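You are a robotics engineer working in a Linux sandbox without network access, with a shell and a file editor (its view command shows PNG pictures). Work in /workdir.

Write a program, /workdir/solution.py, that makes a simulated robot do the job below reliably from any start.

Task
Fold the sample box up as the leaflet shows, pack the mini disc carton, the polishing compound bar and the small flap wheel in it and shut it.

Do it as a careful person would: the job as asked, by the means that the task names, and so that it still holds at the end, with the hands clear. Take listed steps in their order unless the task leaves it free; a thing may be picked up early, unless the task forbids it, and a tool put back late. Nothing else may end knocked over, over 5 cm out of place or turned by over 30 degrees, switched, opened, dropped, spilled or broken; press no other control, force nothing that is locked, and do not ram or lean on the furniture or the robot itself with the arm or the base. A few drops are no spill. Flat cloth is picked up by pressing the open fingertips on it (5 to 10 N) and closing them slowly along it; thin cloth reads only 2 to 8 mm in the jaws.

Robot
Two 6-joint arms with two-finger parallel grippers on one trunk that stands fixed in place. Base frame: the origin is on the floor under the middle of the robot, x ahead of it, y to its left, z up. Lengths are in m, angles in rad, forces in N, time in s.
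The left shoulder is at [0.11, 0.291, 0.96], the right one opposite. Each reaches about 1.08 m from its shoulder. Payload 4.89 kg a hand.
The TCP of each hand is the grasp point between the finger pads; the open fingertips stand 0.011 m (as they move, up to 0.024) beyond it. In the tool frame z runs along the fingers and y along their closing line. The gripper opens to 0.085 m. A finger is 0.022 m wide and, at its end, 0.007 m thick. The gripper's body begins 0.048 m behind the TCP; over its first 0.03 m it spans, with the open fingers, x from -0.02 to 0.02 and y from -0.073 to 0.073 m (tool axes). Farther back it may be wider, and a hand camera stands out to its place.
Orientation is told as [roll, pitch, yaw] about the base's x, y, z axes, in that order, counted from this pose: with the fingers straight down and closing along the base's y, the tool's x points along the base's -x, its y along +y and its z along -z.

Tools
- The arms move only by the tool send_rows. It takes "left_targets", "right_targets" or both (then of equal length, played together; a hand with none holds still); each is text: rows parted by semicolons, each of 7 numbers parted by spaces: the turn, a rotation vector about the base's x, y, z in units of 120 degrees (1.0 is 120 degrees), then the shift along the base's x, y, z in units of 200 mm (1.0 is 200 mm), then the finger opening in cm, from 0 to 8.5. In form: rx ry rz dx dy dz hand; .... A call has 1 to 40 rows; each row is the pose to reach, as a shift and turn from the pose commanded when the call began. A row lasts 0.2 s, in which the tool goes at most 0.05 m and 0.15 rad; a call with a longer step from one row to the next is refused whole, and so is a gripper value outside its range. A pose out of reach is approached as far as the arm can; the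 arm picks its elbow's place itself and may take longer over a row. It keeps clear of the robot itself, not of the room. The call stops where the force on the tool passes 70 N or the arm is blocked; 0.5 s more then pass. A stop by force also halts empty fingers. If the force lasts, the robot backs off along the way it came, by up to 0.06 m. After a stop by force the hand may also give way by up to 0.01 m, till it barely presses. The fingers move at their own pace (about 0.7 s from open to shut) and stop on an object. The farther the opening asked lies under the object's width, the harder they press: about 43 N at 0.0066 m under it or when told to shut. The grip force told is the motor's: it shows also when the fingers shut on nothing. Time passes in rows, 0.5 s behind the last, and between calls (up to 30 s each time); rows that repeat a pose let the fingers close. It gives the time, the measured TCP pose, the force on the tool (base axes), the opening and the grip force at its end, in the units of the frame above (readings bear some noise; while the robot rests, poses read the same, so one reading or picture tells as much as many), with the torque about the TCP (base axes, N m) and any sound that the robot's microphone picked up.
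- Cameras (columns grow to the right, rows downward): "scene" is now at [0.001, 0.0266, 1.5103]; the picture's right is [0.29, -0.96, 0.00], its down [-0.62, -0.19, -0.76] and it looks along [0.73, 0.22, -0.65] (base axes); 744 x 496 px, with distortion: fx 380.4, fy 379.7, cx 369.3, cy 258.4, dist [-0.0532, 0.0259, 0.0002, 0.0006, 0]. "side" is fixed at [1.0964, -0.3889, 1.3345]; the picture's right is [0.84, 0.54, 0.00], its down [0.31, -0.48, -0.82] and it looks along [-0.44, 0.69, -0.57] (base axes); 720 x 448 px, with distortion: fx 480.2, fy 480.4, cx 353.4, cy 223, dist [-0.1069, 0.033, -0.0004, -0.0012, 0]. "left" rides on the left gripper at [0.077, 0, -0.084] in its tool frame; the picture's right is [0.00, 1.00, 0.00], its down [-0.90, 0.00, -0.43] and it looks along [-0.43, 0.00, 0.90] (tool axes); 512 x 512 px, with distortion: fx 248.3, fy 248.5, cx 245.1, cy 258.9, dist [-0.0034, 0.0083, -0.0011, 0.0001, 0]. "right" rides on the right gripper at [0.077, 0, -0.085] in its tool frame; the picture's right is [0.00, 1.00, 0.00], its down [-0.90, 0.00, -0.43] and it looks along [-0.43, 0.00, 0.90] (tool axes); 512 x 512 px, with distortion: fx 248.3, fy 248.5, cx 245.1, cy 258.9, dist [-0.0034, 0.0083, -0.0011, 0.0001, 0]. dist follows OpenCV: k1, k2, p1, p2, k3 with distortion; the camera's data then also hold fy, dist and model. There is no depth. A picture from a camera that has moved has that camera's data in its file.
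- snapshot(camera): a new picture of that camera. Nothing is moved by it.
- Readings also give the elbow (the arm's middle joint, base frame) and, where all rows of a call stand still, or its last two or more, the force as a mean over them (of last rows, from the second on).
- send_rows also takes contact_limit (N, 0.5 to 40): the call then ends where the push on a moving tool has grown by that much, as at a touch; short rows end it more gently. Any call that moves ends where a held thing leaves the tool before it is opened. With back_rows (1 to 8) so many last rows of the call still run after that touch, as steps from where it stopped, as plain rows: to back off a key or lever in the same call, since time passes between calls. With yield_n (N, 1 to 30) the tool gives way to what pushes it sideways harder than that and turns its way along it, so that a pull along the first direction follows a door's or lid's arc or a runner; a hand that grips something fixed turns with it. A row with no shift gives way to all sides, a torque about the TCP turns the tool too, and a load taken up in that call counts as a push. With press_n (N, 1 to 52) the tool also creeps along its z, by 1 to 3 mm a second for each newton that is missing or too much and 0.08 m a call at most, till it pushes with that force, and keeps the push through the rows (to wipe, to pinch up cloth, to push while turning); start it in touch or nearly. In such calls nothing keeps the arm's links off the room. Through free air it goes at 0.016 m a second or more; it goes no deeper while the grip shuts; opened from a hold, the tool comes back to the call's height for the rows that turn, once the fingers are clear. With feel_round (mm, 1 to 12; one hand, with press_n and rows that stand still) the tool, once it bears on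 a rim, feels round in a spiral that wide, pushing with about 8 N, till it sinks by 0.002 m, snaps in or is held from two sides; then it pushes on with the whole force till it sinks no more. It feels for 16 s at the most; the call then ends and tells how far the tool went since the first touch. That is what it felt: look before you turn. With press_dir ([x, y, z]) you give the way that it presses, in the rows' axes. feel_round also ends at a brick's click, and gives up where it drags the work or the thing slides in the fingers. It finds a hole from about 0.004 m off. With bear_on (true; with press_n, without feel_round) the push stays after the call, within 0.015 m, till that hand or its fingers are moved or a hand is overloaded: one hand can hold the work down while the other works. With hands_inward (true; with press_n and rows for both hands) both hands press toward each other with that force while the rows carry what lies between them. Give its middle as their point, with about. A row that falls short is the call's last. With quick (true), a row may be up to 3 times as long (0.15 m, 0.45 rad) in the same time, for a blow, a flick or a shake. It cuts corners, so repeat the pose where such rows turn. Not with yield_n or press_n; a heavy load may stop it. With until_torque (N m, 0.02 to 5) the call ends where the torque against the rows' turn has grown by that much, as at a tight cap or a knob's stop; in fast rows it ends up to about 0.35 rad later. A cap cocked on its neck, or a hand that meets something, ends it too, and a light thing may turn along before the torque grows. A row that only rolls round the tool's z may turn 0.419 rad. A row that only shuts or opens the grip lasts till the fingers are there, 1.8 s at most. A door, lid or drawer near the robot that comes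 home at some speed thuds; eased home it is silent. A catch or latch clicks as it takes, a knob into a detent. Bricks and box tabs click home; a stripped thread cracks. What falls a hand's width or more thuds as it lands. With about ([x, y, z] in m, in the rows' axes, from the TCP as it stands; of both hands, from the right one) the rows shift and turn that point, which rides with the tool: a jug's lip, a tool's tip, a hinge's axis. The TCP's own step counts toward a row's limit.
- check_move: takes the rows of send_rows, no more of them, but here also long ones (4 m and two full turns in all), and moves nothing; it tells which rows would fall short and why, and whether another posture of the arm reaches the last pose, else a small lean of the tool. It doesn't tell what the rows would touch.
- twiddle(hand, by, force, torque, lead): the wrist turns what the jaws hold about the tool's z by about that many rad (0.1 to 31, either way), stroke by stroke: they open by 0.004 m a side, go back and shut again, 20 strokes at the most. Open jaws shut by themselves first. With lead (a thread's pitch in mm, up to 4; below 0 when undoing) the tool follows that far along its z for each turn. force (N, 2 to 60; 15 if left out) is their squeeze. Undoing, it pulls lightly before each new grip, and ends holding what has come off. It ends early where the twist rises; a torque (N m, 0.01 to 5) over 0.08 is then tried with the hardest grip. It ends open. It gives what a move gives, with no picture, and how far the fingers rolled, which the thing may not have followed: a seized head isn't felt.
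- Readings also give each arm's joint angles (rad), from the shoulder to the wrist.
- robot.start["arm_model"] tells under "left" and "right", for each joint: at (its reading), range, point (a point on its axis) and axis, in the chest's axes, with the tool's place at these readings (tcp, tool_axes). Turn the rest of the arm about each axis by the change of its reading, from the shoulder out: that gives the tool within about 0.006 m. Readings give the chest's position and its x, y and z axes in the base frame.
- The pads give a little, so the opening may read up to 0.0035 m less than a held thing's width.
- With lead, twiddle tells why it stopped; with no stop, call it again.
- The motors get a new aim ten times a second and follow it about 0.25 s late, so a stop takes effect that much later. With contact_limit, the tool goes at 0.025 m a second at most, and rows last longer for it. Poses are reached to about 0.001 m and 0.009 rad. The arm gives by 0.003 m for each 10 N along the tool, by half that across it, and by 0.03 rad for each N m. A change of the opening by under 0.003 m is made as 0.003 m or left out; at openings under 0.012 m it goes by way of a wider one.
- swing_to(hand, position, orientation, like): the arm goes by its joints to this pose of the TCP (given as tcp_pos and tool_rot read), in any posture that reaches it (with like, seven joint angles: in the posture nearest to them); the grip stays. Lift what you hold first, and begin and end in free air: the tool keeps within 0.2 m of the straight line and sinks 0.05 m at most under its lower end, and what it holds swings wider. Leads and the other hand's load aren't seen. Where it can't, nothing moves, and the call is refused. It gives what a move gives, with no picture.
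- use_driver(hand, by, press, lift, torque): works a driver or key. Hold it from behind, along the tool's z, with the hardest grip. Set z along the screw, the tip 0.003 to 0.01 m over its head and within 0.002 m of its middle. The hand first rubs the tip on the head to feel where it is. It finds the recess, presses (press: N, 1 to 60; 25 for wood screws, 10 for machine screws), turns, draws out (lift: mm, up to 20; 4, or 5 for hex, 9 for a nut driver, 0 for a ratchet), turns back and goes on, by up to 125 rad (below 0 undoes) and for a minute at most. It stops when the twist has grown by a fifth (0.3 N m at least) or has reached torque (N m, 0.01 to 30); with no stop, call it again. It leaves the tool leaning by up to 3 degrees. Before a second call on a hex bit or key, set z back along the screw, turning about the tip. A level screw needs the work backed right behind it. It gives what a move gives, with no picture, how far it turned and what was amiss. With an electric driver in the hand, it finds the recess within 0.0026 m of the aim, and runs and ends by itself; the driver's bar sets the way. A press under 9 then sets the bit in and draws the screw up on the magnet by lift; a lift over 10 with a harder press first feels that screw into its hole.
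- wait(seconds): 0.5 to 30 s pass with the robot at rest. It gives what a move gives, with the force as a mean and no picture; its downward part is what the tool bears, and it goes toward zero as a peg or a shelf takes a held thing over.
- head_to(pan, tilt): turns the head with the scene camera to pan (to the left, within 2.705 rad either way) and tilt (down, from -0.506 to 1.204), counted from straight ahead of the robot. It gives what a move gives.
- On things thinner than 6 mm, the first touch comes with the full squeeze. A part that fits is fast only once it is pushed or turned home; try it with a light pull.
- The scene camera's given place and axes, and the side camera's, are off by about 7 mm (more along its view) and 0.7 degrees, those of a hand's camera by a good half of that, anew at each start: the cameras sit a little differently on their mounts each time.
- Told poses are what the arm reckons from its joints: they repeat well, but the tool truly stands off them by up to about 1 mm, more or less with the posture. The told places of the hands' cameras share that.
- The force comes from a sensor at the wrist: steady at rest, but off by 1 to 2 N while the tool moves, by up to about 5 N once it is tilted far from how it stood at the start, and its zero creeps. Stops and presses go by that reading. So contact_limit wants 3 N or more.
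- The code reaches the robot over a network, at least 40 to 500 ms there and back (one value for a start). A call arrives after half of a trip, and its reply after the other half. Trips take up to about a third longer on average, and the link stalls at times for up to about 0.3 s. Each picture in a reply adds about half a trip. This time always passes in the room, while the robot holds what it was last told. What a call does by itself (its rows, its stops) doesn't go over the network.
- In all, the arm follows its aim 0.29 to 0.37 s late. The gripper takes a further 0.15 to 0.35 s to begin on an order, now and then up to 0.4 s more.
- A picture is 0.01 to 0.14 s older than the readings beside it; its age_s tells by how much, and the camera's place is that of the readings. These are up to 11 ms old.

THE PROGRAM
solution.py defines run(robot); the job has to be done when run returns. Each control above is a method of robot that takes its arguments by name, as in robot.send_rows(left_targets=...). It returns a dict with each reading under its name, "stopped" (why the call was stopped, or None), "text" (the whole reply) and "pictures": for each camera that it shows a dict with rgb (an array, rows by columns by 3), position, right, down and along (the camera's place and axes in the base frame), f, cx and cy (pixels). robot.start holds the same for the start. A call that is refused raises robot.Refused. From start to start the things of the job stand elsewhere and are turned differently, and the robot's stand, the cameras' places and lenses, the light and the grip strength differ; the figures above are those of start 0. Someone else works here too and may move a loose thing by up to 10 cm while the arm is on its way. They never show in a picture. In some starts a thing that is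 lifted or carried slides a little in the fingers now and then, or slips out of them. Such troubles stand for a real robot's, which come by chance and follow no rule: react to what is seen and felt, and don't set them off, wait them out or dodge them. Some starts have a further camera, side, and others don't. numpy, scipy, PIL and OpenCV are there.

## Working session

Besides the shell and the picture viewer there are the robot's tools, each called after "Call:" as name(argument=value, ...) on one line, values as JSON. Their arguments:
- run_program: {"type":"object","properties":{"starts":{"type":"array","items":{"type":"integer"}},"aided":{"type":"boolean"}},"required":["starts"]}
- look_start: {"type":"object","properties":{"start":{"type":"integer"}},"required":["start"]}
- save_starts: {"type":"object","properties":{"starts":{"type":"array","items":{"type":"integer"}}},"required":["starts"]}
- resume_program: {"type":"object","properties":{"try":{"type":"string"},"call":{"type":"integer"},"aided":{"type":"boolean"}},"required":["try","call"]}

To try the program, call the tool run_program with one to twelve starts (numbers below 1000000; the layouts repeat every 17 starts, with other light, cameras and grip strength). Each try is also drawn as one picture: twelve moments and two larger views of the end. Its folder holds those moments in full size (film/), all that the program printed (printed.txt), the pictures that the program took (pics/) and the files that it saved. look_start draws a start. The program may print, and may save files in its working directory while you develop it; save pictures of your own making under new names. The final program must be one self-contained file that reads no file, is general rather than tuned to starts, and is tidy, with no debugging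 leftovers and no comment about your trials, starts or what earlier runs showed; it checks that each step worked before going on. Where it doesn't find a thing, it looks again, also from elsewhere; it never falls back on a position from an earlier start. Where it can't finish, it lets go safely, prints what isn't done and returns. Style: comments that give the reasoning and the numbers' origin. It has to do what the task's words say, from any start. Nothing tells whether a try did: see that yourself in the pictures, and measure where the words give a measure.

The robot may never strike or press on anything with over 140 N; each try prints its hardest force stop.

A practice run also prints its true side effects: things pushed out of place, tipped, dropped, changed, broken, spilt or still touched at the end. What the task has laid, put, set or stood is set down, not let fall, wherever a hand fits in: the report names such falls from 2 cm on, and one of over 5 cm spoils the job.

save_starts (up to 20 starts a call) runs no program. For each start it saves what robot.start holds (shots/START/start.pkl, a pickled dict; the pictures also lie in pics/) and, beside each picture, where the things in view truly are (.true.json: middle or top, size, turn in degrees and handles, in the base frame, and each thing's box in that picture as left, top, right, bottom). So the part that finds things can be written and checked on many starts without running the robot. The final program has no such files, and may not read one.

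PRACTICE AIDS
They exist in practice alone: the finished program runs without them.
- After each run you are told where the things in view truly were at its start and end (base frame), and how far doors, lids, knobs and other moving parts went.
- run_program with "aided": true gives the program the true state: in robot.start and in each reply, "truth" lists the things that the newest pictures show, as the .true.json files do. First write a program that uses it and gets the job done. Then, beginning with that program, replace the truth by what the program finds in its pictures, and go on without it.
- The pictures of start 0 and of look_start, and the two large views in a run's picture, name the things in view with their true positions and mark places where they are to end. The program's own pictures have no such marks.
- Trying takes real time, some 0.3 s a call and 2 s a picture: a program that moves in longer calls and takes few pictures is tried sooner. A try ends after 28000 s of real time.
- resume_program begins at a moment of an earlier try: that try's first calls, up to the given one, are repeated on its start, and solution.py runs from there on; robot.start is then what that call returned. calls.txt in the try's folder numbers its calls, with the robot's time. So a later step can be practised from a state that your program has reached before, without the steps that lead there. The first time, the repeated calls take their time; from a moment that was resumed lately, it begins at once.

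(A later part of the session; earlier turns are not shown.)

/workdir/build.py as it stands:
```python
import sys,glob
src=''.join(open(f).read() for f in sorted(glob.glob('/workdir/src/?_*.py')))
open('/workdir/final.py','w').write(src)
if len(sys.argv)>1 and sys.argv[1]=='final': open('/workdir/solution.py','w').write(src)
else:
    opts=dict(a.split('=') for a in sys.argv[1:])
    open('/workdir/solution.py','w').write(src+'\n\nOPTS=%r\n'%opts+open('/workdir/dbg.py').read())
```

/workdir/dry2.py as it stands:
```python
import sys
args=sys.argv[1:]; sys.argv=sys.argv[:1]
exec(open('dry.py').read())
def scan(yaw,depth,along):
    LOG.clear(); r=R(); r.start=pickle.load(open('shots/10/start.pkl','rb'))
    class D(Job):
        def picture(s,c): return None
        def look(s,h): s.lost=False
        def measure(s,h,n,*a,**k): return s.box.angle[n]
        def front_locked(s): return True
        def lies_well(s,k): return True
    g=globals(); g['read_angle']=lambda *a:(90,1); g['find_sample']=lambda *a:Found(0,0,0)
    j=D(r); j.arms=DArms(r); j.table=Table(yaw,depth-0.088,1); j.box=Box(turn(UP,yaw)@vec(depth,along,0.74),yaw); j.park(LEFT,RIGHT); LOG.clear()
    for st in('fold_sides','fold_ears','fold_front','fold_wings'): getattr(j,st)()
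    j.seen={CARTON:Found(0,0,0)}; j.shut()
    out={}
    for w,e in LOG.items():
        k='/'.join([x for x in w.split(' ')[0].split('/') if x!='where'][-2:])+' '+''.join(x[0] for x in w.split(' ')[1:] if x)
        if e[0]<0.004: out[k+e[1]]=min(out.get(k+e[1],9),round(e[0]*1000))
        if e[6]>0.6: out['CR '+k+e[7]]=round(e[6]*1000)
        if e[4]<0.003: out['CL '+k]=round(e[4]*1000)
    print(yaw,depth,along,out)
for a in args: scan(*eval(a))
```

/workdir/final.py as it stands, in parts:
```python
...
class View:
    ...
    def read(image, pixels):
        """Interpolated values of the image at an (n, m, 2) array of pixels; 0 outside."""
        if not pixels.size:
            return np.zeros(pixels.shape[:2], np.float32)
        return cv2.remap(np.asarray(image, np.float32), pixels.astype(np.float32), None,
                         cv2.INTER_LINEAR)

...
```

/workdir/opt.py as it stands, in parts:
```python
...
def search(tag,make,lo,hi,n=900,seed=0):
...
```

```bash
cd /workdir; cat runs/078*/log.txt | cut -c1-150 | sed 's/err.*//' | head -40
```

```text
#1 0s {'front wall': 50.8, 'wall top': 37.5, 'inner wall': 64.6, 'back wall': 0.0, 'lid': nan, 'flap': nan, 'near side': 89.9, 'near front ear': 87.3,
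#3 704s look right ->   
#3 704s spot mini disc carton 0.1 -> F([30.0, -26.0] 84 0.91) d [-1.0, 1.0] 0 z0.753 tilt0 
#3 704s spot polishing compound bar 0.1 -> F([7.0, 25.0] 177 0.82) d [4.0, 3.0] 1 z0.762 tilt37 
#6 708s spot polishing compound bar 0.14 -> F([7.0, 25.0] 177 0.84) d [4.0, 3.0] 1 z0.762 tilt37 
#8 711s spot polishing compound bar 0.14 -> F([7.0, 26.0] 177 0.74) d [4.0, 4.0] 1 z0.762 tilt37 
#20 731s touch right 0.013 -> 0.004942  
#23 734s spot polishing compound bar 0.12 -> F([-4.0, 26.0] 3 0.82) d [-1.0, 3.0] 3 z0.753 tilt0 
#23 734s rake polishing compound bar ->   
#23 734s pick polishing compound bar ->  w [0.0, 0.0] gf [21.2, 21.2] 
#26 738s spot polishing compound bar 0.14 -> F([-5.0, 26.0] 177 0.82) d [-2.0, 3.0] -3 z0.753 tilt0 
#28 740s spot polishing compound bar 0.14 -> F([-6.0, 26.0] 3 0.83) d [-3.0, 3.0] 3 z0.753 tilt0 
#37 758s touch right 0.013 -> -0.01166  
#40 760s spot polishing compound bar 0.12 -> F([2.0, 42.0] 3 0.83) d [-0.0, 3.0] 2 z0.753 tilt0 
#40 760s rake polishing compound bar ->   
#40 760s pick polishing compound bar ->  w [0.0, 0.0] gf [21.1, 21.3] 
#43 766s survey small flap wheel -> F([345.0, -521.0] -0 0.75)  
#46 771s spot small flap wheel 0.14 -> F([350.0, -522.0] -0 0.90) d [-1.0, 3.0] 0 z0.750 tilt0 
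#48 773s spot small flap wheel 0.14 -> F([349.0, -522.0] -0 0.89) d [-3.0, 3.0] 0 z0.750 tilt0 
#51 779s pick small flap wheel -> G(right 15 0) w [0.0, 0.0496] gf [20.7, 25.1] 
#56 789s look right ->   
#66 801s look right ->   
#66 801s spot mini disc carton 0.1 -> F([32.0, -26.0] 87 0.91) d [-1.0, 2.0] 0 z0.753 tilt0 
#66 801s spot polishing compound bar 0.1 -> F([6.0, 41.0] -0 0.73) d [-1.0, 4.0] 0 z0.753 tilt0 
#66 801s spot small flap wheel 0.1 -> F([-33.0, -14.0] -0 0.76) d [-1.0, 3.0] 0 z0.753 tilt0 
#66 801s put small flap wheel G(right 15 0) ->  w [0.0, 0.0] gf [21.4, 19.2] 
#67 804s END 
```

```bash
cd /workdir
python3 dry.py 0 7 10 3 12 | cut -c1-150; python3 build.py; awk 'length>100' final.py | head; cp -r src keep/src_079
```

```text
start 0    mini disc ('left', 22, 0)    polishing ('left', 22, -5)    small fla ('right', 22, 0)
start 7    mini disc ('right', 22, 0)    polishing None    polishing ('left', 15, 0)    small fla None    small fla ('left', 22, 0)
  fold_wings/fold_up/overfold flap                           CRAMP 0.604l
  shut/raise_lid                                             CRAMP 0.603l
  shut/tuck_lid                                              CRAMP 0.607l
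start 10    mini disc ('left', 15, 0)    polishing ('left', 15, 0)    small fla ('left', 22, 0)
start 3    mini disc ('right', 15, 0)    polishing ('right', 15, 0)    small fla ('right', 15, 0)
start 12    mini disc ('right', 15, 0)    polishing ('right', 22, 0)    small fla ('right', 15, 0)
```

Call:
run_program(starts=[106,111,112,300,301,302,303,304,305,306,313,316], aided=true)

```text
start 106: the program ran to its end; ended at 842 s after 391 calls; force stops 0; side effects: none; picture: runs/079_start106/film.png
truly, at the start (base frame, m): sample box middle [0.817, -0.115, 0.741], turned 14.0 degrees; mini disc carton middle [0.731, -0.478, 0.75], turned -128.0 degrees; sample box inside top [0.817, -0.113, 0.743], turned 14.0 degrees; polishing compound bar middle [0.805, -0.389, 0.75], turned -166.0 degrees; small flap wheel middle [1.003, -0.396, 0.75], turned -159.0 degrees; sample box left lid wing middle [0.661, 0.076, 0.741], turned to 0.0 degrees (shut 90.0, open 0.0); sample box left back ear middle [0.677, -0.034, 0.741], turned to 0.0 degrees (shut 90.0, open 0.0); sample box lid middle [0.765, 0.098, 0.741], turned to 0.0 degrees (shut 90.0, open 0.0); sample box back wall middle [0.791, -0.006, 0.741], turned to -0.0 degrees (shut 90.0, open 0.0); sample box lid flap middle [0.741, 0.197, 0.741], turned to 0.0 degrees (shut 90.0, open 0.0); sample box left side middle [0.703, -0.143, 0.741], turned to 0.0 degrees (shut 90.0, open 0.0); sample box right lid wing middle [0.868, 0.126, 0.741], turned to 0.0 degrees (shut 90.0, open 0.0); sample box right back ear middle [0.904, 0.021, 0.741], turned to 0.0 degrees (shut 90.0, open 0.0); sample box left front ear middle [0.73, -0.252, 0.741], turned to -0.0 degrees (shut 90.0, open 0.0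); sample box right side middle [0.931, -0.087, 0.741], turned to 0.0 degrees (shut 90.0, open 0.0); sample box front wall middle [0.844, -0.224, 0.741], turned to -0.0 degrees (shut 90.0, open 0.0)
truly, at the end (base frame, m): sample box middle [0.665, 0.126, 0.741], turned 1.0 degrees; mini disc carton middle [0.699, 0.108, 0.753], turned -88.0 degrees; sample box inside top [0.665, 0.128, 0.743], turned 1.0 degrees; polishing compound bar middle [0.665, 0.176, 0.753], turned -179.0 degrees; small flap wheel middle [0.634, 0.107, 0.753], turned -157.0 degrees; sample box left back ear middle [0.601, 0.209, 0.767], turned to 89.5 degrees (shut 90.0, open 0.0); sample box back wall middle [0.664, 0.214, 0.767], turned to 87.6 degrees (shut 90.0, open 0.0); sample box left lid wing middle [0.581, 0.129, 0.771], turned to 97.1 degrees (shut 90.0, open 0.0); sample box left side middle [0.574, 0.125, 0.767], turned to 89.8 degrees (shut 90.0, open 0.0); sample box right back ear middle [0.727, 0.211, 0.767], turned to 89.5 degrees (shut 90.0, open 0.0); sample box lid middle [0.665, 0.133, 0.79], turned to 93.8 degrees (shut 90.0, open 0.0)
truly, parts that move: sample box left lid wing turns from 90 (shut) to 0 (open) degrees: 0 at the start, 0 to 163.3 on the way, 97.1 at the end; sample box left back ear turns from 90 (shut) to 0 (open) degrees: 0 at the start, -56.4 to 149.8 on the way, 89.5 at the end; sample box lid turns from 90 (shut) to 0 (open) degrees: 0 at the start, -1 to 93.8 on the way, 93.8 at the end; sample box back wall turns from 90 (shut) to 0 (open) degrees: -0 at the start, -0.2 to 90.5 on the way, 87.6 at the end; sample box lid flap turns from 90 (shut) to 0 (open) degrees: 0 at the start, 0 to 118 on the way, 86 at the end; sample box left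 side turns from 90 (shut) to 0 (open) degrees: 0 at the start, -2.1 to 154.1 on the way, 89.8 at the end; sample box right lid wing turns from 90 (shut) to 0 (open) degrees: 0 at the start, 0 to 164.2 on the way, 97.6 at the end; sample box right back ear turns from 90 (shut) to 0 (open) degrees: 0 at the start, -33.6 to 147.8 on the way, 89.5 at the end
The box is folded, packed and shut.

start 111: the program ran to its end; ended at 840 s after 391 calls; force stops 0; side effects: none; picture: runs/079_start111/film.png
truly, at the start (base frame, m): sample box middle [0.844, -0.119, 0.741], turned 22.0 degrees; mini disc carton middle [0.66, -0.266, 0.75], turned -167.0 degrees; sample box inside top [0.844, -0.117, 0.743], turned 22.0 degrees; polishing compound bar middle [0.864, -0.418, 0.75], turned 94.0 degrees; small flap wheel middle [0.953, -0.348, 0.75], turned -108.0 degrees; sample box left lid wing middle [0.661, 0.047, 0.741], turned to 0.0 degrees (shut 90.0, open 0.0); sample box lid flap middle [0.722, 0.179, 0.741], turned to 0.0 degrees (shut 90.0, open 0.0); sample box lid middle [0.761, 0.084, 0.741], turned to 0.0 degrees (shut 90.0, open 0.0); sample box left back ear middle [0.694, -0.06, 0.741], turned to 0.0 degrees (shut 90.0, open 0.0); sample box left front ear middle [0.779, -0.267, 0.741], turned to -0.0 degrees (shut 90.0, open 0.0); sample box back wall middle [0.802, -0.015, 0.741], turned to -0.0 degrees (shut 90.0, open 0.0); sample box left side middle [0.736, -0.163, 0.741], turned to 0.0 degrees (shut 90.0, open 0.0); sample box right lid wing middle [0.859, 0.128, 0.741], turned to 0.0 degrees (shut 90.0, open 0.0)
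truly, at the end (base frame, m): sample box middle [0.671, 0.123, 0.741], turned 2.0 degrees; mini disc carton middle [0.705, 0.105, 0.753], turned -178.0 degrees; sample box inside top [0.671, 0.124, 0.743], turned 2.0 degrees; polishing compound bar middle [0.673, 0.171, 0.753], turned -177.0 degrees; small flap wheel middle [0.64, 0.104, 0.753], turned -106.0 degrees; sample box left back ear middle [0.605, 0.204, 0.767], turned to 89.5 degrees (shut 90.0, open 0.0); sample box back wall middle [0.668, 0.21, 0.767], turned to 87.7 degrees (shut 90.0, open 0.0); sample box left lid wing middle [0.586, 0.124, 0.77], turned to 95.9 degrees (shut 90.0, open 0.0); sample box left side middle [0.58, 0.119, 0.767], turned to 89.8 degrees (shut 90.0, open 0.0); sample box right back ear middle [0.731, 0.208, 0.767], turned to 89.5 degrees (shut 90.0, open 0.0); sample box lid middle [0.671, 0.13, 0.79], turned to 94.2 degrees (shut 90.0, open 0.0)
truly, parts that move: sample box left lid wing turns from 90 (shut) to 0 (open) degrees: 0 at the start, 0 to 161.4 on the way, 95.9 at the end; sample box lid flap turns from 90 (shut) to 0 (open) degrees: 0 at the start, 0 to 117.7 on the way, 85.5 at the end; sample box lid turns from 90 (shut) to 0 (open) degrees: 0 at the start, -1 to 94.2 on the way, 94.2 at the end; sample box left back ear turns from 90 (shut) to 0 (open) degrees: 0 at the start, -51.8 to 150.2 on the way, 89.5 at the end; sample box left front ear turns from 90 (shut) to 0 (open) degrees: -0 at the start, -51.8 to 149.2 on the way, 89.6 at the end; sample box back wall turns from 90 (shut) to 0 (open) degrees: -0 at the start, -0.4 to 90.5 on the way, 87.7 at the end; sample box left side turns from 90 (shut) to 0 (open) degrees: 0 at the start, -2.1 to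 152.8 on the way, 89.8 at the end; sample box right lid wing turns from 90 (shut) to 0 (open) degrees: 0 at the start, 0 to 164.3 on the way, 97.7 at the end
The box is folded, packed and shut.

start 112: the program ran to its end; ended at 919 s after 430 calls; force stops 0; side effects: none; picture: runs/079_start112/film.png
truly, at the start (base frame, m): sample box middle [0.725, 0.404, 0.741], turned 65.0 degrees; mini disc carton middle [0.892, 0.201, 0.75], turned -40.0 degrees; sample box inside top [0.723, 0.404, 0.743], turned 65.0 degrees; polishing compound bar middle [0.863, 0.104, 0.75], turned -27.0 degrees; small flap wheel middle [0.972, 0.11, 0.75], turned -68.0 degrees; sample box right lid wing middle [0.566, 0.593, 0.741], turned to 0.0 degrees (shut 90.0, open 0.0); sample box lid middle [0.525, 0.495, 0.741], turned to -0.0 degrees (shut 90.0, open 0.0); sample box right back ear middle [0.672, 0.556, 0.741], turned to 0.0 degrees (shut 90.0, open 0.0); sample box back wall middle [0.622, 0.45, 0.741], turned to -0.0 degrees (shut 90.0, open 0.0); sample box lid flap middle [0.432, 0.537, 0.741], turned to 0.0 degrees (shut 90.0, open 0.0); sample box left lid wing middle [0.478, 0.399, 0.741], turned to 0.0 degrees (shut 90.0, open 0.0); sample box right side middle [0.773, 0.51, 0.741], turned to 0.0 degrees (shut 90.0, open 0.0); sample box left back ear middle [0.574, 0.344, 0.741], turned to 0.0 degrees (shut 90.0, open 0.0); sample box left side middle [0.676, 0.297, 0.741], turned to 0.0 degrees (shut 90.0, open 0.0); sample box right front ear middle [0.876, 0.463, 0.741], turned to -0.0 degrees (shut 90.0, open 0.0); sample box front wall middle [0.827, 0.357, 0.741], turned to -0.0 degrees (shut 90.0, open 0.0)
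truly, at the end (base frame, m): sample box middle [0.613, 0.372, 0.741], turned 47.0 degrees; mini disc carton middle [0.65, 0.382, 0.753], turned 47.0 degrees; sample box inside top [0.612, 0.374, 0.743], turned 47.0 degrees; polishing compound bar middle [0.579, 0.403, 0.753], turned 47.0 degrees; small flap wheel middle [0.605, 0.335, 0.753], turned -5.0 degrees; sample box right back ear middle [0.595, 0.475, 0.767], turned to 89.5 degrees (shut 90.0, open 0.0); sample box back wall middle [0.549, 0.432, 0.767], turned to 87.7 degrees (shut 90.0, open 0.0)
truly, parts that move: sample box right lid wing turns from 90 (shut) to 0 (open) degrees: 0 at the start, 0 to 167 on the way, 99.4 at the end; sample box lid turns from 90 (shut) to 0 (open) degrees: -0 at the start, -0.8 to 94.5 on the way, 94.5 at the end; sample box right back ear turns from 90 (shut) to 0 (open) degrees: 0 at the start, -43.7 to 147.5 on the way, 89.5 at the end; sample box back wall turns from 90 (shut) to 0 (open) degrees: -0 at the start, -0.2 to 90.5 on the way, 87.7 at the end; sample box lid flap turns from 90 (shut) to 0 (open) degrees: 0 at the start, 0 to 113.3 on the way, 85.3 at the end; sample box left lid wing turns from 90 (shut) to 0 (open) degrees: 0 at the start, -1 to 161.7 on the way, 96.1 at the end; sample box right side turns from 90 (shut) to 0 (open) degrees: 0 at the start, 0 to 150.7 on the way, 90 at the end; sample box left back ear turns from 90 (shut) to 0 (open) degrees: 0 at the start, -53.3 to 151.1 on the way, 89.5 at the end
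The box is folded, packed and shut.

start 300: the program ran to its end; ended at 795 s after 378 calls; force stops 0; side effects: none; picture: runs/079_start300/film.png
truly, at the start (base frame, m): sample box middle [0.785, -0.042, 0.741], turned 1.0 degrees; mini disc carton middle [0.779, -0.468, 0.75], turned 100.0 degrees; sample box inside top [0.785, -0.04, 0.743], turned 1.0 degrees; polishing compound bar middle [0.858, -0.397, 0.75], turned 72.0 degrees; small flap wheel middle [0.706, -0.32, 0.75], turned 67.0 degrees; sample box left back ear middle [0.666, 0.068, 0.741], turned to 0.0 degrees (shut 90.0, open 0.0); sample box left side middle [0.667, -0.044, 0.741], turned to 0.0 degrees (shut 90.0, open 0.0); sample box left lid wing middle [0.674, 0.179, 0.741], turned to 0.0 degrees (shut 90.0, open 0.0); sample box left front ear middle [0.669, -0.156, 0.741], turned to -0.0 degrees (shut 90.0, open 0.0); sample box back wall middle [0.783, 0.07, 0.741], turned to -0.0 degrees (shut 90.0, open 0.0); sample box lid middle [0.781, 0.177, 0.741], turned to 0.0 degrees (shut 90.0, open 0.0); sample box front wall middle [0.786, -0.154, 0.741], turned to -0.0 degrees (shut 90.0, open 0.0)
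truly, at the end (base frame, m): sample box middle [0.669, 0.132, 0.741], turned 3.0 degrees; mini disc carton middle [0.703, 0.114, 0.753], turned 92.0 degrees; sample box inside top [0.669, 0.134, 0.743], turned 3.0 degrees; polishing compound bar middle [0.672, 0.179, 0.753], turned 2.0 degrees; small flap wheel middle [0.638, 0.111, 0.753], turned 69.0 degrees; sample box left back ear middle [0.602, 0.213, 0.767], turned to 89.5 degrees (shut 90.0, open 0.0); sample box back wall middle [0.665, 0.22, 0.767], turned to 87.7 degrees (shut 90.0, open 0.0); sample box left lid wing middle [0.584, 0.133, 0.77], turned to 96.4 degrees (shut 90.0, open 0.0); sample box left side middle [0.577, 0.128, 0.767], turned to 89.8 degrees (shut 90.0, open 0.0); sample box right back ear middle [0.728, 0.218, 0.767], turned to 89.5 degrees (shut 90.0, open 0.0); sample box lid middle [0.668, 0.139, 0.789], turned to 94.5 degrees (shut 90.0, open 0.0)
truly, parts that move: sample box left back ear turns from 90 (shut) to 0 (open) degrees: 0 at the start, -51.2 to 151 on the way, 89.5 at the end; sample box left side turns from 90 (shut) to 0 (open) degrees: 0 at the start, -2 to 152.6 on the way, 89.8 at the end; sample box left lid wing turns from 90 (shut) to 0 (open) degrees: 0 at the start, 0 to 162.2 on the way, 96.4 at the end; sample box left front ear turns from 90 (shut) to 0 (open) degrees: -0 at the start, -51.2 to 147.6 on the way, 89.6 at the end; sample box back wall turns from 90 (shut) to 0 (open) degrees: -0 at the start, -0.2 to 90.5 on the way, 87.7 at the end; sample box lid turns from 90 (shut) to 0 (open) degrees: 0 at the start, -1.1 to 94.5 on the way, 94.5 at the end; sample box front wall turns from 90 (shut) to 0 (open) degrees: -0 at the start, -0.1 to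 90.5 on the way, 89.4 at the end; sample box right back ear turns from 90 (shut) to 0 (open) degrees: 0 at the start, -41.8 to 146.8 on the way, 89.5 at the end
The box is folded, packed and shut.

start 301: the program ran to its end; ended at 881 s after 367 calls; force stops 0; side effects: none; picture: runs/079_start301/film.png
truly, at the start (base frame, m): sample box middle [0.736, -0.026, 0.741], turned -11.0 degrees; mini disc carton middle [0.799, -0.476, 0.75], turned 70.0 degrees; sample box inside top [0.736, -0.024, 0.743], turned -11.0 degrees; polishing compound bar middle [1.038, -0.343, 0.75], turned -12.0 degrees; small flap wheel middle [0.824, -0.355, 0.75], turned -35.0 degrees; sample box left back ear middle [0.642, 0.106, 0.741], turned to 0.0 degrees (shut 90.0, open 0.0); sample box left side middle [0.621, -0.004, 0.741], turned to 0.0 degrees (shut 90.0, open 0.0); sample box left lid wing middle [0.673, 0.213, 0.741], turned to 0.0 degrees (shut 90.0, open 0.0); sample box back wall middle [0.757, 0.085, 0.741], turned to -0.0 degrees (shut 90.0, open 0.0); sample box lid middle [0.777, 0.19, 0.741], turned to 0.0 degrees (shut 90.0, open 0.0); sample box left front ear middle [0.6, -0.114, 0.741], turned to -0.0 degrees (shut 90.0, open 0.0); sample box right back ear middle [0.872, 0.062, 0.741], turned to 0.0 degrees (shut 90.0, open 0.0); sample box lid flap middle [0.796, 0.29, 0.741], turned to 0.0 degrees (shut 90.0, open 0.0); sample box front wall middle [0.715, -0.136, 0.741], turned to -0.0 degrees (shut 90.0, open 0.0); sample box right lid wing middle [0.883, 0.173, 0.741], turned to 0.0 degrees (shut 90.0, open 0.0); sample box right side middle [0.851, -0.048, 0.741], turned to 0.0 degrees (shut 90.0, open 0.0)
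truly, at the end (base frame, m): sample box middle [0.677, 0.131, 0.741], turned 1.0 degrees; mini disc carton middle [0.709, 0.111, 0.753], turned 91.0 degrees; sample box inside top [0.677, 0.132, 0.743], turned 1.0 degrees; polishing compound bar middle [0.68, 0.178, 0.753], turned 0.0 degrees; sample box left back ear middle [0.613, 0.213, 0.767], turned to 89.5 degrees (shut 90.0, open 0.0); sample box back wall middle [0.676, 0.218, 0.767], turned to 87.7 degrees (shut 90.0, open 0.0); sample box left lid wing middle [0.592, 0.134, 0.77], turned to 97.8 degrees (shut 90.0, open 0.0); sample box left side middle [0.585, 0.13, 0.767], turned to 90.3 degrees (shut 90.0, open 0.0); sample box right back ear middle [0.739, 0.215, 0.767], turned to 89.5 degrees (shut 90.0, open 0.0); sample box lid middle [0.677, 0.138, 0.789], turned to 94.4 degrees (shut 90.0, open 0.0)
truly, parts that move: sample box left back ear turns from 90 (shut) to 0 (open) degrees: 0 at the start, -56.6 to 150 on the way, 89.5 at the end; sample box left side turns from 90 (shut) to 0 (open) degrees: 0 at the start, -0.2 to 154.1 on the way, 90.3 at the end; sample box left lid wing turns from 90 (shut) to 0 (open) degrees: 0 at the start, 0 to 164.2 on the way, 97.8 at the end; sample box back wall turns from 90 (shut) to 0 (open) degrees: -0 at the start, -0.1 to 90.5 on the way, 87.7 at the end; sample box lid turns from 90 (shut) to 0 (open) degrees: 0 at the start, -0.9 to 94.4 on the way, 94.4 at the end; sample box left front ear turns from 90 (shut) to 0 (open) degrees: -0 at the start, -56.6 to 147.8 on the way, 89.6 at the end; sample box right back ear turns from 90 (shut) to 0 (open) degrees: 0 at the start, -27.9 to 148.2 on the way, 89.5 at the end; sample box lid flap turns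 from 90 (shut) to 0 (open) degrees: 0 at the start, 0 to 115.4 on the way, 85.3 at the end
The box is folded, packed and shut.

start 302: the program ran to its end; ended at 872 s after 434 calls; force stops 0; side effects: none; picture: runs/079_start302/film.png
truly, at the start (base frame, m): sample box middle [0.73, -0.069, 0.741], turned -3.0 degrees; mini disc carton middle [0.683, -0.404, 0.75], turned 58.0 degrees; sample box inside top [0.73, -0.067, 0.743], turned -3.0 degrees; polishing compound bar middle [0.845, -0.463, 0.75], turned -105.0 degrees; small flap wheel middle [0.89, -0.325, 0.75], turned -159.0 degrees; sample box left back ear middle [0.619, 0.048, 0.741], turned to 0.0 degrees (shut 90.0, open 0.0); sample box left side middle [0.613, -0.063, 0.741], turned to 0.0 degrees (shut 90.0, open 0.0); sample box left lid wing middle [0.635, 0.159, 0.741], turned to 0.0 degrees (shut 90.0, open 0.0); sample box back wall middle [0.736, 0.043, 0.741], turned to -0.0 degrees (shut 90.0, open 0.0); sample box left front ear middle [0.608, -0.176, 0.741], turned to -0.0 degrees (shut 90.0, open 0.0); sample box lid middle [0.741, 0.15, 0.741], turned to 0.0 degrees (shut 90.0, open 0.0); sample box front wall middle [0.725, -0.181, 0.741], turned to -0.0 degrees (shut 90.0, open 0.0); sample box wall top middle [0.723, -0.21, 0.741], turned to -0.0 degrees (shut 90.0, open 0.0); sample box right back ear middle [0.853, 0.037, 0.741], turned to 0.0 degrees (shut 90.0, open 0.0); sample box lid flap middle [0.747, 0.252, 0.741], turned to 0.0 degrees (shut 90.0, open 0.0); sample box right side middle [0.847, -0.075, 0.741], turned to 0.0 degrees (shut 90.0, open 0.0)
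truly, at the end (base frame, m): sample box middle [0.669, 0.131, 0.741], turned 2.0 degrees; mini disc carton middle [0.705, 0.113, 0.753], turned 93.0 degrees; sample box inside top [0.669, 0.132, 0.743], turned 2.0 degrees; polishing compound bar middle [0.67, 0.179, 0.753], turned -178.0 degrees; small flap wheel middle [0.639, 0.112, 0.753], turned -157.0 degrees; sample box left back ear middle [0.604, 0.212, 0.767], turned to 89.5 degrees (shut 90.0, open 0.0); sample box back wall middle [0.667, 0.218, 0.767], turned to 87.7 degrees (shut 90.0, open 0.0); sample box left lid wing middle [0.585, 0.133, 0.769], turned to 96.7 degrees (shut 90.0, open 0.0); sample box left side middle [0.578, 0.128, 0.767], turned to 89.8 degrees (shut 90.0, open 0.0); sample box right back ear middle [0.73, 0.216, 0.767], turned to 89.5 degrees (shut 90.0, open 0.0); sample box lid middle [0.669, 0.138, 0.789], turned to 94.6 degrees (shut 90.0, open 0.0)
truly, parts that move: sample box left back ear turns from 90 (shut) to 0 (open) degrees: 0 at the start, -50.3 to 149.9 on the way, 89.5 at the end; sample box left side turns from 90 (shut) to 0 (open) degrees: 0 at the start, -2.3 to 152.3 on the way, 89.8 at the end; sample box left lid wing turns from 90 (shut) to 0 (open) degrees: 0 at the start, 0 to 162.7 on the way, 96.7 at the end; sample box back wall turns from 90 (shut) to 0 (open) degrees: -0 at the start, -0.4 to 90.5 on the way, 87.7 at the end; sample box left front ear turns from 90 (shut) to 0 (open) degrees: -0 at the start, -50.3 to 147.5 on the way, 89.6 at the end; sample box lid turns from 90 (shut) to 0 (open) degrees: 0 at the start, -0.8 to 94.6 on the way, 94.6 at the end; sample box front wall turns from 90 (shut) to 0 (open) degrees: -0 at the start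, -0.2 to 90.5 on the way, 89.4 at the end; sample box wall top turns from 90 (shut) to 0 (open) degrees: -0 at the start, -0 to 98.3 on the way, 89.8 at the end
The box is folded, packed and shut.

start 303: the program ran to its end; ended at 795 s after 378 calls; force stops 0; side effects: none; picture: runs/079_start303/film.png
truly, at the start (base frame, m): sample box middle [0.743, -0.094, 0.741], turned -6.0 degrees; mini disc carton middle [0.649, -0.413, 0.75], turned -91.0 degrees; sample box inside top [0.743, -0.092, 0.743], turned -6.0 degrees; polishing compound bar middle [0.825, -0.394, 0.75], turned -96.0 degrees; small flap wheel middle [0.916, -0.504, 0.75], turned 154.0 degrees; sample box left back ear middle [0.639, 0.03, 0.741], turned to 0.0 degrees (shut 90.0, open 0.0); sample box left side middle [0.626, -0.081, 0.741], turned to 0.0 degrees (shut 90.0, open 0.0); sample box left lid wing middle [0.661, 0.139, 0.741], turned to 0.0 degrees (shut 90.0, open 0.0); sample box back wall middle [0.755, 0.018, 0.741], turned to -0.0 degrees (shut 90.0, open 0.0); sample box left front ear middle [0.614, -0.193, 0.741], turned to -0.0 degrees (shut 90.0, open 0.0); sample box lid middle [0.767, 0.124, 0.741], turned to 0.0 degrees (shut 90.0, open 0.0); sample box inner wall middle [0.724, -0.262, 0.741], turned to -0.0 degrees (shut 90.0, open 0.0); sample box wall top middle [0.727, -0.234, 0.741], turned to -0.0 degrees (shut 90.0, open 0.0); sample box front wall middle [0.73, -0.206, 0.741], turned to -0.0 degrees (shut 90.0, open 0.0); sample box lid flap middle [0.779, 0.226, 0.741], turned to 0.0 degrees (shut 90.0, open 0.0)
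truly, at the end (base frame, m): sample box middle [0.663, 0.127, 0.741], turned 1.0 degrees; mini disc carton middle [0.697, 0.109, 0.753], turned -89.0 degrees; sample box inside top [0.663, 0.128, 0.743], turned 1.0 degrees; polishing compound bar middle [0.663, 0.174, 0.753], turned 1.0 degrees; small flap wheel middle [0.629, 0.108, 0.753], turned 171.0 degrees; sample box left back ear middle [0.598, 0.209, 0.767], turned to 89.7 degrees (shut 90.0, open 0.0); sample box back wall middle [0.661, 0.214, 0.767], turned to 87.7 degrees (shut 90.0, open 0.0); sample box left lid wing middle [0.578, 0.129, 0.769], turned to 96.2 degrees (shut 90.0, open 0.0); sample box left side middle [0.571, 0.125, 0.767], turned to 89.8 degrees (shut 90.0, open 0.0); sample box right back ear middle [0.724, 0.212, 0.767], turned to 89.5 degrees (shut 90.0, open 0.0); sample box lid middle [0.663, 0.134, 0.789], turned to 94.6 degrees (shut 90.0, open 0.0)
truly, parts that move: sample box left back ear turns from 90 (shut) to 0 (open) degrees: 0 at the start, -51.4 to 152.2 on the way, 89.7 at the end; sample box left side turns from 90 (shut) to 0 (open) degrees: 0 at the start, -1.5 to 152.6 on the way, 89.8 at the end; sample box left lid wing turns from 90 (shut) to 0 (open) degrees: 0 at the start, 0 to 161.9 on the way, 96.2 at the end; sample box back wall turns from 90 (shut) to 0 (open) degrees: -0 at the start, -0.2 to 90.5 on the way, 87.7 at the end; sample box left front ear turns from 90 (shut) to 0 (open) degrees: -0 at the start, -51.4 to 147.1 on the way, 89.6 at the end; sample box lid turns from 90 (shut) to 0 (open) degrees: 0 at the start, -1 to 94.6 on the way, 94.6 at the end; sample box inner wall turns from 90 (shut) to 0 (open) degrees: -0 at the start,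 -0 to 108.6 on the way, 89.1 at the end; sample box wall top turns from 90 (shut) to 0 (open) degrees: -0 at the start, -0 to 97.9 on the way, 90.1 at the end
The box is folded, packed and shut.

start 304: the program ran to its end; ended at 888 s after 394 calls; force stops 0; side effects: none; picture: runs/079_start304/film.png
truly, at the start (base frame, m): sample box middle [0.742, -0.119, 0.741], turned 9.0 degrees; mini disc carton middle [0.712, -0.376, 0.75], turned -90.0 degrees; sample box inside top [0.742, -0.118, 0.743], turned 9.0 degrees; polishing compound bar middle [0.843, -0.519, 0.75], turned 49.0 degrees; small flap wheel middle [0.921, -0.402, 0.75], turned -90.0 degrees; sample box left lid wing middle [0.603, 0.084, 0.741], turned to 0.0 degrees (shut 90.0, open 0.0); sample box left back ear middle [0.61, -0.027, 0.741], turned to 0.0 degrees (shut 90.0, open 0.0); sample box lid middle [0.709, 0.097, 0.741], turned to 0.0 degrees (shut 90.0, open 0.0); sample box lid flap middle [0.693, 0.199, 0.741], turned to 0.0 degrees (shut 90.0, open 0.0); sample box back wall middle [0.725, -0.008, 0.741], turned to -0.0 degrees (shut 90.0, open 0.0); sample box left side middle [0.626, -0.137, 0.741], turned to 0.0 degrees (shut 90.0, open 0.0); sample box right lid wing middle [0.814, 0.117, 0.741], turned to 0.0 degrees (shut 90.0, open 0.0); sample box left front ear middle [0.644, -0.248, 0.741], turned to -0.0 degrees (shut 90.0, open 0.0); sample box right back ear middle [0.841, 0.009, 0.741], turned to 0.0 degrees (shut 90.0, open 0.0); sample box inner wall middle [0.768, -0.287, 0.741], turned to -0.0 degrees (shut 90.0, open 0.0); sample box wall top middle [0.764, -0.259, 0.741], turned to -0.0 degrees (shut 90.0, open 0.0)
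truly, at the end (base frame, m): sample box middle [0.668, 0.113, 0.741], turned 1.0 degrees; mini disc carton middle [0.703, 0.094, 0.753], turned -89.0 degrees; sample box inside top [0.668, 0.114, 0.743], turned 1.0 degrees; polishing compound bar middle [0.666, 0.16, 0.753], turned 1.0 degrees; small flap wheel middle [0.636, 0.094, 0.753], turned -74.0 degrees; sample box left back ear middle [0.605, 0.195, 0.767], turned to 89.5 degrees (shut 90.0, open 0.0); sample box back wall middle [0.667, 0.2, 0.767], turned to 87.7 degrees (shut 90.0, open 0.0); sample box left lid wing middle [0.584, 0.116, 0.769], turned to 96.8 degrees (shut 90.0, open 0.0); sample box left side middle [0.577, 0.112, 0.767], turned to 90.3 degrees (shut 90.0, open 0.0); sample box right back ear middle [0.73, 0.197, 0.767], turned to 89.5 degrees (shut 90.0, open 0.0); sample box lid middle [0.668, 0.12, 0.789], turned to 94.6 degrees (shut 90.0, open 0.0)
truly, parts that move: sample box left lid wing turns from 90 (shut) to 0 (open) degrees: 0 at the start, 0 to 163.3 on the way, 96.8 at the end; sample box left back ear turns from 90 (shut) to 0 (open) degrees: 0 at the start, -60.2 to 151.8 on the way, 89.5 at the end; sample box lid turns from 90 (shut) to 0 (open) degrees: 0 at the start, -0.9 to 94.6 on the way, 94.6 at the end; sample box lid flap turns from 90 (shut) to 0 (open) degrees: 0 at the start, 0 to 116.4 on the way, 85.1 at the end; sample box back wall turns from 90 (shut) to 0 (open) degrees: -0 at the start, -0.2 to 90.5 on the way, 87.7 at the end; sample box left side turns from 90 (shut) to 0 (open) degrees: 0 at the start, -1.1 to 155.2 on the way, 90.3 at the end; sample box right lid wing turns from 90 (shut) to 0 (open) degrees: 0 at the start, 0 to 165.7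 on the way, 98.2 at the end; sample box left front ear turns from 90 (shut) to 0 (open) degrees: -0 at the start, -60.2 to 147.9 on the way, 89.6 at the end
The box is folded, packed and shut.

start 305: the program ran to its end; ended at 1006 s after 391 calls; force stops 0; side effects: none; picture: runs/079_start305/film.png
truly, at the start (base frame, m): sample box middle [0.792, -0.056, 0.741], turned 21.0 degrees; mini disc carton middle [0.724, -0.377, 0.75], turned -113.0 degrees; sample box inside top [0.792, -0.055, 0.743], turned 21.0 degrees; polishing compound bar middle [0.89, -0.517, 0.75], turned -56.0 degrees; small flap wheel middle [0.974, -0.397, 0.75], turned 26.0 degrees; sample box left back ear middle [0.642, 0.005, 0.741], turned to 0.0 degrees (shut 90.0, open 0.0); sample box back wall middle [0.751, 0.048, 0.741], turned to -0.0 degrees (shut 90.0, open 0.0); sample box left lid wing middle [0.611, 0.112, 0.741], turned to 0.0 degrees (shut 90.0, open 0.0); sample box left side middle [0.683, -0.099, 0.741], turned to 0.0 degrees (shut 90.0, open 0.0); sample box lid middle [0.712, 0.148, 0.741], turned to -0.0 degrees (shut 90.0, open 0.0); sample box right back ear middle [0.86, 0.09, 0.741], turned to 0.0 degrees (shut 90.0, open 0.0); sample box left front ear middle [0.724, -0.204, 0.741], turned to -0.0 degrees (shut 90.0, open 0.0); sample box lid flap middle [0.674, 0.243, 0.741], turned to 0.0 degrees (shut 90.0, open 0.0); sample box right lid wing middle [0.81, 0.19, 0.741], turned to 0.0 degrees (shut 90.0, open 0.0); sample box right side middle [0.901, -0.014, 0.741], turned to 0.0 degrees (shut 90.0, open 0.0); sample box front wall middle [0.833, -0.161, 0.741], turned to -0.0 degrees (shut 90.0, open 0.0)
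truly, at the end (base frame, m): sample box middle [0.716, 0.128, 0.741], turned 2.0 degrees; mini disc carton middle [0.749, 0.11, 0.753], turned -88.0 degrees; sample box inside top [0.715, 0.129, 0.743], turned 2.0 degrees; polishing compound bar middle [0.714, 0.175, 0.753], turned 2.0 degrees; small flap wheel middle [0.684, 0.108, 0.753], turned 28.0 degrees; sample box left back ear middle [0.65, 0.209, 0.767], turned to 89.9 degrees (shut 90.0, open 0.0); sample box back wall middle [0.712, 0.215, 0.767], turned to 87.7 degrees (shut 90.0, open 0.0); sample box left lid wing middle [0.631, 0.129, 0.77], turned to 96.9 degrees (shut 90.0, open 0.0); sample box left side middle [0.624, 0.124, 0.767], turned to 90.0 degrees (shut 90.0, open 0.0); sample box right back ear middle [0.776, 0.213, 0.767], turned to 89.5 degrees (shut 90.0, open 0.0); sample box lid middle [0.715, 0.135, 0.79], turned to 94.3 degrees (shut 90.0, open 0.0)
truly, parts that move: sample box left back ear turns from 90 (shut) to 0 (open) degrees: 0 at the start, -58 to 153.5 on the way, 89.9 at the end; sample box back wall turns from 90 (shut) to 0 (open) degrees: -0 at the start, -0.2 to 90.5 on the way, 87.7 at the end; sample box left lid wing turns from 90 (shut) to 0 (open) degrees: 0 at the start, -0.5 to 162.8 on the way, 96.9 at the end; sample box left side turns from 90 (shut) to 0 (open) degrees: 0 at the start, -0.2 to 154.5 on the way, 90 at the end; sample box lid turns from 90 (shut) to 0 (open) degrees: -0 at the start, -1 to 94.3 on the way, 94.3 at the end; sample box right back ear turns from 90 (shut) to 0 (open) degrees: 0 at the start, -49.8 to 147.5 on the way, 89.5 at the end; sample box left front ear turns from 90 (shut) to 0 (open) degrees: -0 at the start, -58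 to 147.6 on the way, 89.6 at the end; sample box lid flap turns from 90 (shut) to 0 (open) degrees: 0 at the start, 0 to 117.7 on the way, 85.5 at the end
The box is folded, packed and shut.

start 306: the program ran to its end; ended at 1002 s after 387 calls; force stops 0; side effects: none; picture: runs/079_start306/film.png
truly, at the start (base frame, m): sample box middle [0.756, 0.353, 0.741], turned 46.0 degrees; mini disc carton middle [1.027, 0.248, 0.75], turned 160.0 degrees; sample box inside top [0.755, 0.354, 0.743], turned 46.0 degrees; polishing compound bar middle [0.945, 0.038, 0.75], turned -157.0 degrees; small flap wheel middle [0.872, 0.114, 0.75], turned -63.0 degrees; sample box left lid wing middle [0.522, 0.432, 0.741], turned to 0.0 degrees (shut 90.0, open 0.0); sample box lid middle [0.599, 0.506, 0.741], turned to 0.0 degrees (shut 90.0, open 0.0); sample box back wall middle [0.675, 0.431, 0.741], turned to -0.0 degrees (shut 90.0, open 0.0); sample box left back ear middle [0.594, 0.347, 0.741], turned to 0.0 degrees (shut 90.0, open 0.0); sample box lid flap middle [0.525, 0.577, 0.741], turned to 0.0 degrees (shut 90.0, open 0.0); sample box right lid wing middle [0.671, 0.585, 0.741], turned to 0.0 degrees (shut 90.0, open 0.0); sample box right back ear middle [0.757, 0.515, 0.741], turned to 0.0 degrees (shut 90.0, open 0.0); sample box left side middle [0.674, 0.269, 0.741], turned to 0.0 degrees (shut 90.0, open 0.0); sample box right side middle [0.837, 0.437, 0.741], turned to 0.0 degrees (shut 90.0, open 0.0); sample box left front ear middle [0.755, 0.191, 0.741], turned to -0.0 degrees (shut 90.0, open 0.0); sample box front wall middle [0.836, 0.275, 0.741], turned to -0.0 degrees (shut 90.0, open 0.0)
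truly, at the end (base frame, m): sample box middle [0.607, 0.33, 0.741], turned 47.0 degrees; mini disc carton middle [0.642, 0.342, 0.753], turned -133.0 degrees; sample box inside top [0.606, 0.332, 0.743], turned 47.0 degrees; polishing compound bar middle [0.573, 0.364, 0.753], turned -133.0 degrees; small flap wheel middle [0.599, 0.295, 0.753], turned -47.0 degrees
truly, parts that move: sample box left lid wing turns from 90 (shut) to 0 (open) degrees: 0 at the start, 0 to 161.4 on the way, 96.1 at the end; sample box lid turns from 90 (shut) to 0 (open) degrees: 0 at the start, -0.7 to 94.6 on the way, 94.6 at the end; sample box back wall turns from 90 (shut) to 0 (open) degrees: -0 at the start, -0.2 to 90.5 on the way, 87.7 at the end; sample box left back ear turns from 90 (shut) to 0 (open) degrees: 0 at the start, -50.5 to 149.8 on the way, 89.5 at the end; sample box lid flap turns from 90 (shut) to 0 (open) degrees: 0 at the start, 0 to 113.4 on the way, 85.1 at the end; sample box right lid wing turns from 90 (shut) to 0 (open) degrees: 0 at the start, 0 to 164.3 on the way, 97.9 at the end; sample box right back ear turns from 90 (shut) to 0 (open) degrees: 0 at the start, -37 to 147.5 on the way, 89.5 at the end; sample box left side turns from 90 (shut) to 0 (open) degrees: 0 at the start, -2.5 to 152.4 on the way, 89.8 at the end
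The box is folded, packed and shut.

start 313: the program ran to its end; ended at 1010 s after 396 calls; force stops 0; side effects: none; picture: runs/079_start313/film.png
truly, at the start (base frame, m): sample box middle [0.761, 0.32, 0.741], turned 43.0 degrees; mini disc carton middle [0.898, 0.062, 0.75], turned 56.0 degrees; sample box inside top [0.76, 0.321, 0.743], turned 43.0 degrees; polishing compound bar middle [1.03, 0.147, 0.75], turned -46.0 degrees; small flap wheel middle [1.005, -0.03, 0.75], turned 125.0 degrees; sample box back wall middle [0.685, 0.402, 0.741], turned to -0.0 degrees (shut 90.0, open 0.0); sample box lid middle [0.612, 0.481, 0.741], turned to 0.0 degrees (shut 90.0, open 0.0); sample box left lid wing middle [0.532, 0.41, 0.741], turned to 0.0 degrees (shut 90.0, open 0.0); sample box left back ear middle [0.6, 0.322, 0.741], turned to 0.0 degrees (shut 90.0, open 0.0); sample box right lid wing middle [0.688, 0.556, 0.741], turned to 0.0 degrees (shut 90.0, open 0.0); sample box right back ear middle [0.771, 0.482, 0.741], turned to 0.0 degrees (shut 90.0, open 0.0); sample box lid flap middle [0.542, 0.556, 0.741], turned to 0.0 degrees (shut 90.0, open 0.0); sample box left side middle [0.676, 0.24, 0.741], turned to 0.0 degrees (shut 90.0, open 0.0); sample box right side middle [0.847, 0.4, 0.741], turned to 0.0 degrees (shut 90.0, open 0.0); sample box front wall middle [0.838, 0.238, 0.741], turned to -0.0 degrees (shut 90.0, open 0.0); sample box left front ear middle [0.752, 0.158, 0.741], turned to -0.0 degrees (shut 90.0, open 0.0)
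truly, at the end (base frame, m): sample box middle [0.607, 0.338, 0.741], turned 46.0 degrees; mini disc carton middle [0.646, 0.35, 0.753], turned 46.0 degrees; sample box inside top [0.606, 0.339, 0.743], turned 46.0 degrees; polishing compound bar middle [0.574, 0.373, 0.753], turned 46.0 degrees; small flap wheel middle [0.599, 0.301, 0.753], turned 140.0 degrees
truly, parts that move: sample box back wall turns from 90 (shut) to 0 (open) degrees: -0 at the start, -0.1 to 90.5 on the way, 87.7 at the end; sample box lid turns from 90 (shut) to 0 (open) degrees: 0 at the start, -0.8 to 94.3 on the way, 94.3 at the end; sample box left lid wing turns from 90 (shut) to 0 (open) degrees: 0 at the start, 0 to 162.5 on the way, 96.7 at the end; sample box left back ear turns from 90 (shut) to 0 (open) degrees: 0 at the start, -43.8 to 150 on the way, 89.5 at the end; sample box right lid wing turns from 90 (shut) to 0 (open) degrees: 0 at the start, 0 to 166.7 on the way, 99.3 at the end; sample box right back ear turns from 90 (shut) to 0 (open) degrees: 0 at the start, -53.8 to 148.7 on the way, 89.5 at the end; sample box lid flap turns from 90 (shut) to 0 (open) degrees: 0 at the start, 0 to 112.4 on the way, 85.4 at the end; sample box left side turns from 90 (shut) to 0 (open) degrees: 0 at the start, -1.2 to 150.6 on the way, 89.7 at the end
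The box is folded, packed and shut.

start 316: the program ran to its end; ended at 846 s after 400 calls; force stops 0; side effects: none; picture: runs/079_start316/film.png
truly, at the start (base frame, m): sample box middle [0.725, 0.404, 0.741], turned 65.0 degrees; mini disc carton middle [0.892, 0.201, 0.75], turned -40.0 degrees; sample box inside top [0.723, 0.404, 0.743], turned 65.0 degrees; polishing compound bar middle [0.863, 0.104, 0.75], turned -27.0 degrees; small flap wheel middle [0.972, 0.11, 0.75], turned -68.0 degrees; sample box left lid wing middle [0.478, 0.399, 0.741], turned to 0.0 degrees (shut 90.0, open 0.0); sample box lid flap middle [0.432, 0.537, 0.741], turned to 0.0 degrees (shut 90.0, open 0.0); sample box lid middle [0.525, 0.495, 0.741], turned to -0.0 degrees (shut 90.0, open 0.0); sample box left back ear middle [0.574, 0.344, 0.741], turned to 0.0 degrees (shut 90.0, open 0.0); sample box back wall middle [0.622, 0.45, 0.741], turned to -0.0 degrees (shut 90.0, open 0.0); sample box right lid wing middle [0.566, 0.593, 0.741], turned to 0.0 degrees (shut 90.0, open 0.0); sample box right back ear middle [0.672, 0.556, 0.741], turned to 0.0 degrees (shut 90.0, open 0.0); sample box left side middle [0.676, 0.297, 0.741], turned to 0.0 degrees (shut 90.0, open 0.0); sample box right side middle [0.773, 0.51, 0.741], turned to 0.0 degrees (shut 90.0, open 0.0)
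truly, at the end (base frame, m): sample box middle [0.611, 0.37, 0.741], turned 47.0 degrees; mini disc carton middle [0.649, 0.381, 0.753], turned 47.0 degrees; sample box inside top [0.609, 0.371, 0.743], turned 47.0 degrees; polishing compound bar middle [0.577, 0.403, 0.753], turned 47.0 degrees; small flap wheel middle [0.602, 0.332, 0.753], turned -6.0 degrees; sample box right back ear middle [0.593, 0.473, 0.767], turned to 89.5 degrees (shut 90.0, open 0.0); sample box back wall middle [0.547, 0.43, 0.767], turned to 87.7 degrees (shut 90.0, open 0.0)
truly, parts that move: sample box left lid wing turns from 90 (shut) to 0 (open) degrees: 0 at the start, -0.4 to 163 on the way, 96.9 at the end; sample box lid flap turns from 90 (shut) to 0 (open) degrees: 0 at the start, 0 to 113.6 on the way, 85.1 at the end; sample box lid turns from 90 (shut) to 0 (open) degrees: -0 at the start, -0.8 to 94.6 on the way, 94.6 at the end; sample box left back ear turns from 90 (shut) to 0 (open) degrees: 0 at the start, -59.2 to 149.5 on the way, 89.5 at the end; sample box back wall turns from 90 (shut) to 0 (open) degrees: -0 at the start, -0.2 to 90.5 on the way, 87.7 at the end; sample box right lid wing turns from 90 (shut) to 0 (open) degrees: 0 at the start, 0 to 165 on the way, 98.2 at the end; sample box right back ear turns from 90 (shut) to 0 (open) degrees: 0 at the start, -49.5 to 147.1 on the way, 89.5 at the end; sample box left side turns from 90 (shut) to 0 (open) degrees: 0 at the start, -4 to 154.9 on the way, 89.9 at the end
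The box is folded, packed and shut.
```

```bash
cd /workdir; cat > anom.py <<'E'
import sys,re,glob,collections
for d in sorted(glob.glob('runs/%s_start*'%sys.argv[1])):
    st={}; L=open(d+'/log.txt').read().split('\n'); out=[]; cnt=collections.Counter(); step=0; err=0
    for l in L:
        if '|' in l:
            for k,v in re.findall(r'(\w+)=(-?\d+)',l.split('|')[-1]): st[k]=int(v)
        w=l.split()
        if len(w)<3: continue
        cnt[w[2]]+=1
        if 'STEP' in l: step=int(w[4])
        if 'STEP 4' in l: out.append('sides %s/%s'%(st.get('ns'),st.get('fs')))
        if w[2]=='dwell' and step==4: out.append('ABC %s/%s/%s'%(st.get('A'),st.get('B'),st.get('C')))
        if w[2]=='measure_table': out.append('table '+' '.join(w[4:7]))
        if w[2] in('STOP','SHORT'): out.append(l[:110])
        if w[2]=='heard:' and 'click' not in l: out.append(l[:60])
        m=re.search(r'(look|measure) .*err \[([^\]]*)\]',l)
        if m and step>1:
            e=max(abs(float(x)) for x in m.group(2).split(',')[:2]); err=max(err,e)
    print(d[5:],*out,{k:cnt[k] for k in('drag','lift_edge','overfold','raise_front','tuck_front','pick','put','rake','survey','tuck_lid')}.values(),'maxerr',err)
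E
python3 anom.py 079
```

```text
079_start106 table -0.0 0.574 0.50 sides 84/87 ABC 90/98/29 dict_values([4, 6, 5, 1, 1, 3, 3, 0, 1, 1]) maxerr 3.5
079_start111 table 0.1 0.578 0.49 sides 84/87 ABC 90/98/30 dict_values([4, 6, 5, 1, 1, 3, 3, 0, 1, 1]) maxerr 6.2
079_start112 table 44.7 0.627 0.35 sides 84/88 ABC 90/98/31 dict_values([7, 6, 5, 1, 1, 3, 3, 0, 1, 1]) maxerr 3.0
079_start300 table 0.0 0.573 0.54 sides 83/88 ABC 90/98/32 dict_values([3, 6, 5, 1, 1, 3, 3, 0, 1, 1]) maxerr 3.0
079_start301 table 0.2 0.576 0.55 sides 85/87 ABC 90/98/32 dict_values([2, 6, 5, 1, 1, 3, 3, 0, 2, 1]) maxerr 5.5
079_start302 table -0.2 0.577 0.55 sides 83/86 ABC 90/98/29 #296 631s STOP stopped in row 4 (right hand): the held thing left the tool; the commanded pose is now the meas #353 718s STOP stopped in row 9 (right hand): the held thing left the tool; the commanded pose is now the meas dict_values([3, 6, 5, 1, 1, 7, 5, 1, 3, 1]) maxerr 3.9
079_start303 table -0.1 0.569 0.50 sides 84/89 ABC 90/97/32 dict_values([3, 6, 5, 1, 1, 3, 3, 0, 1, 1]) maxerr 2.8
079_start304 table -0.5 0.575 0.48 sides 84/86 ABC 90/98/30 dict_values([4, 6, 5, 1, 1, 3, 3, 0, 1, 1]) maxerr 3.0
079_start305 table -0.2 0.619 0.55 sides 85/88 ABC 90/98/32 dict_values([4, 6, 5, 1, 1, 3, 3, 0, 1, 1]) maxerr 2.6
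079_start306 table 45.1 0.570 0.39 sides 85/87 ABC 90/98/28 dict_values([3, 6, 5, 1, 1, 3, 3, 0, 1, 1]) maxerr 3.9
079_start313 table 45.0 0.575 0.29 sides 84/88 ABC 90/98/29 dict_values([3, 6, 5, 1, 1, 5, 3, 2, 1, 1]) maxerr 3.7
079_start316 table 45.3 0.623 0.35 sides 84/87 ABC 90/98/29 dict_values([4, 6, 5, 1, 1, 3, 3, 0, 1, 1]) maxerr 4.2
```

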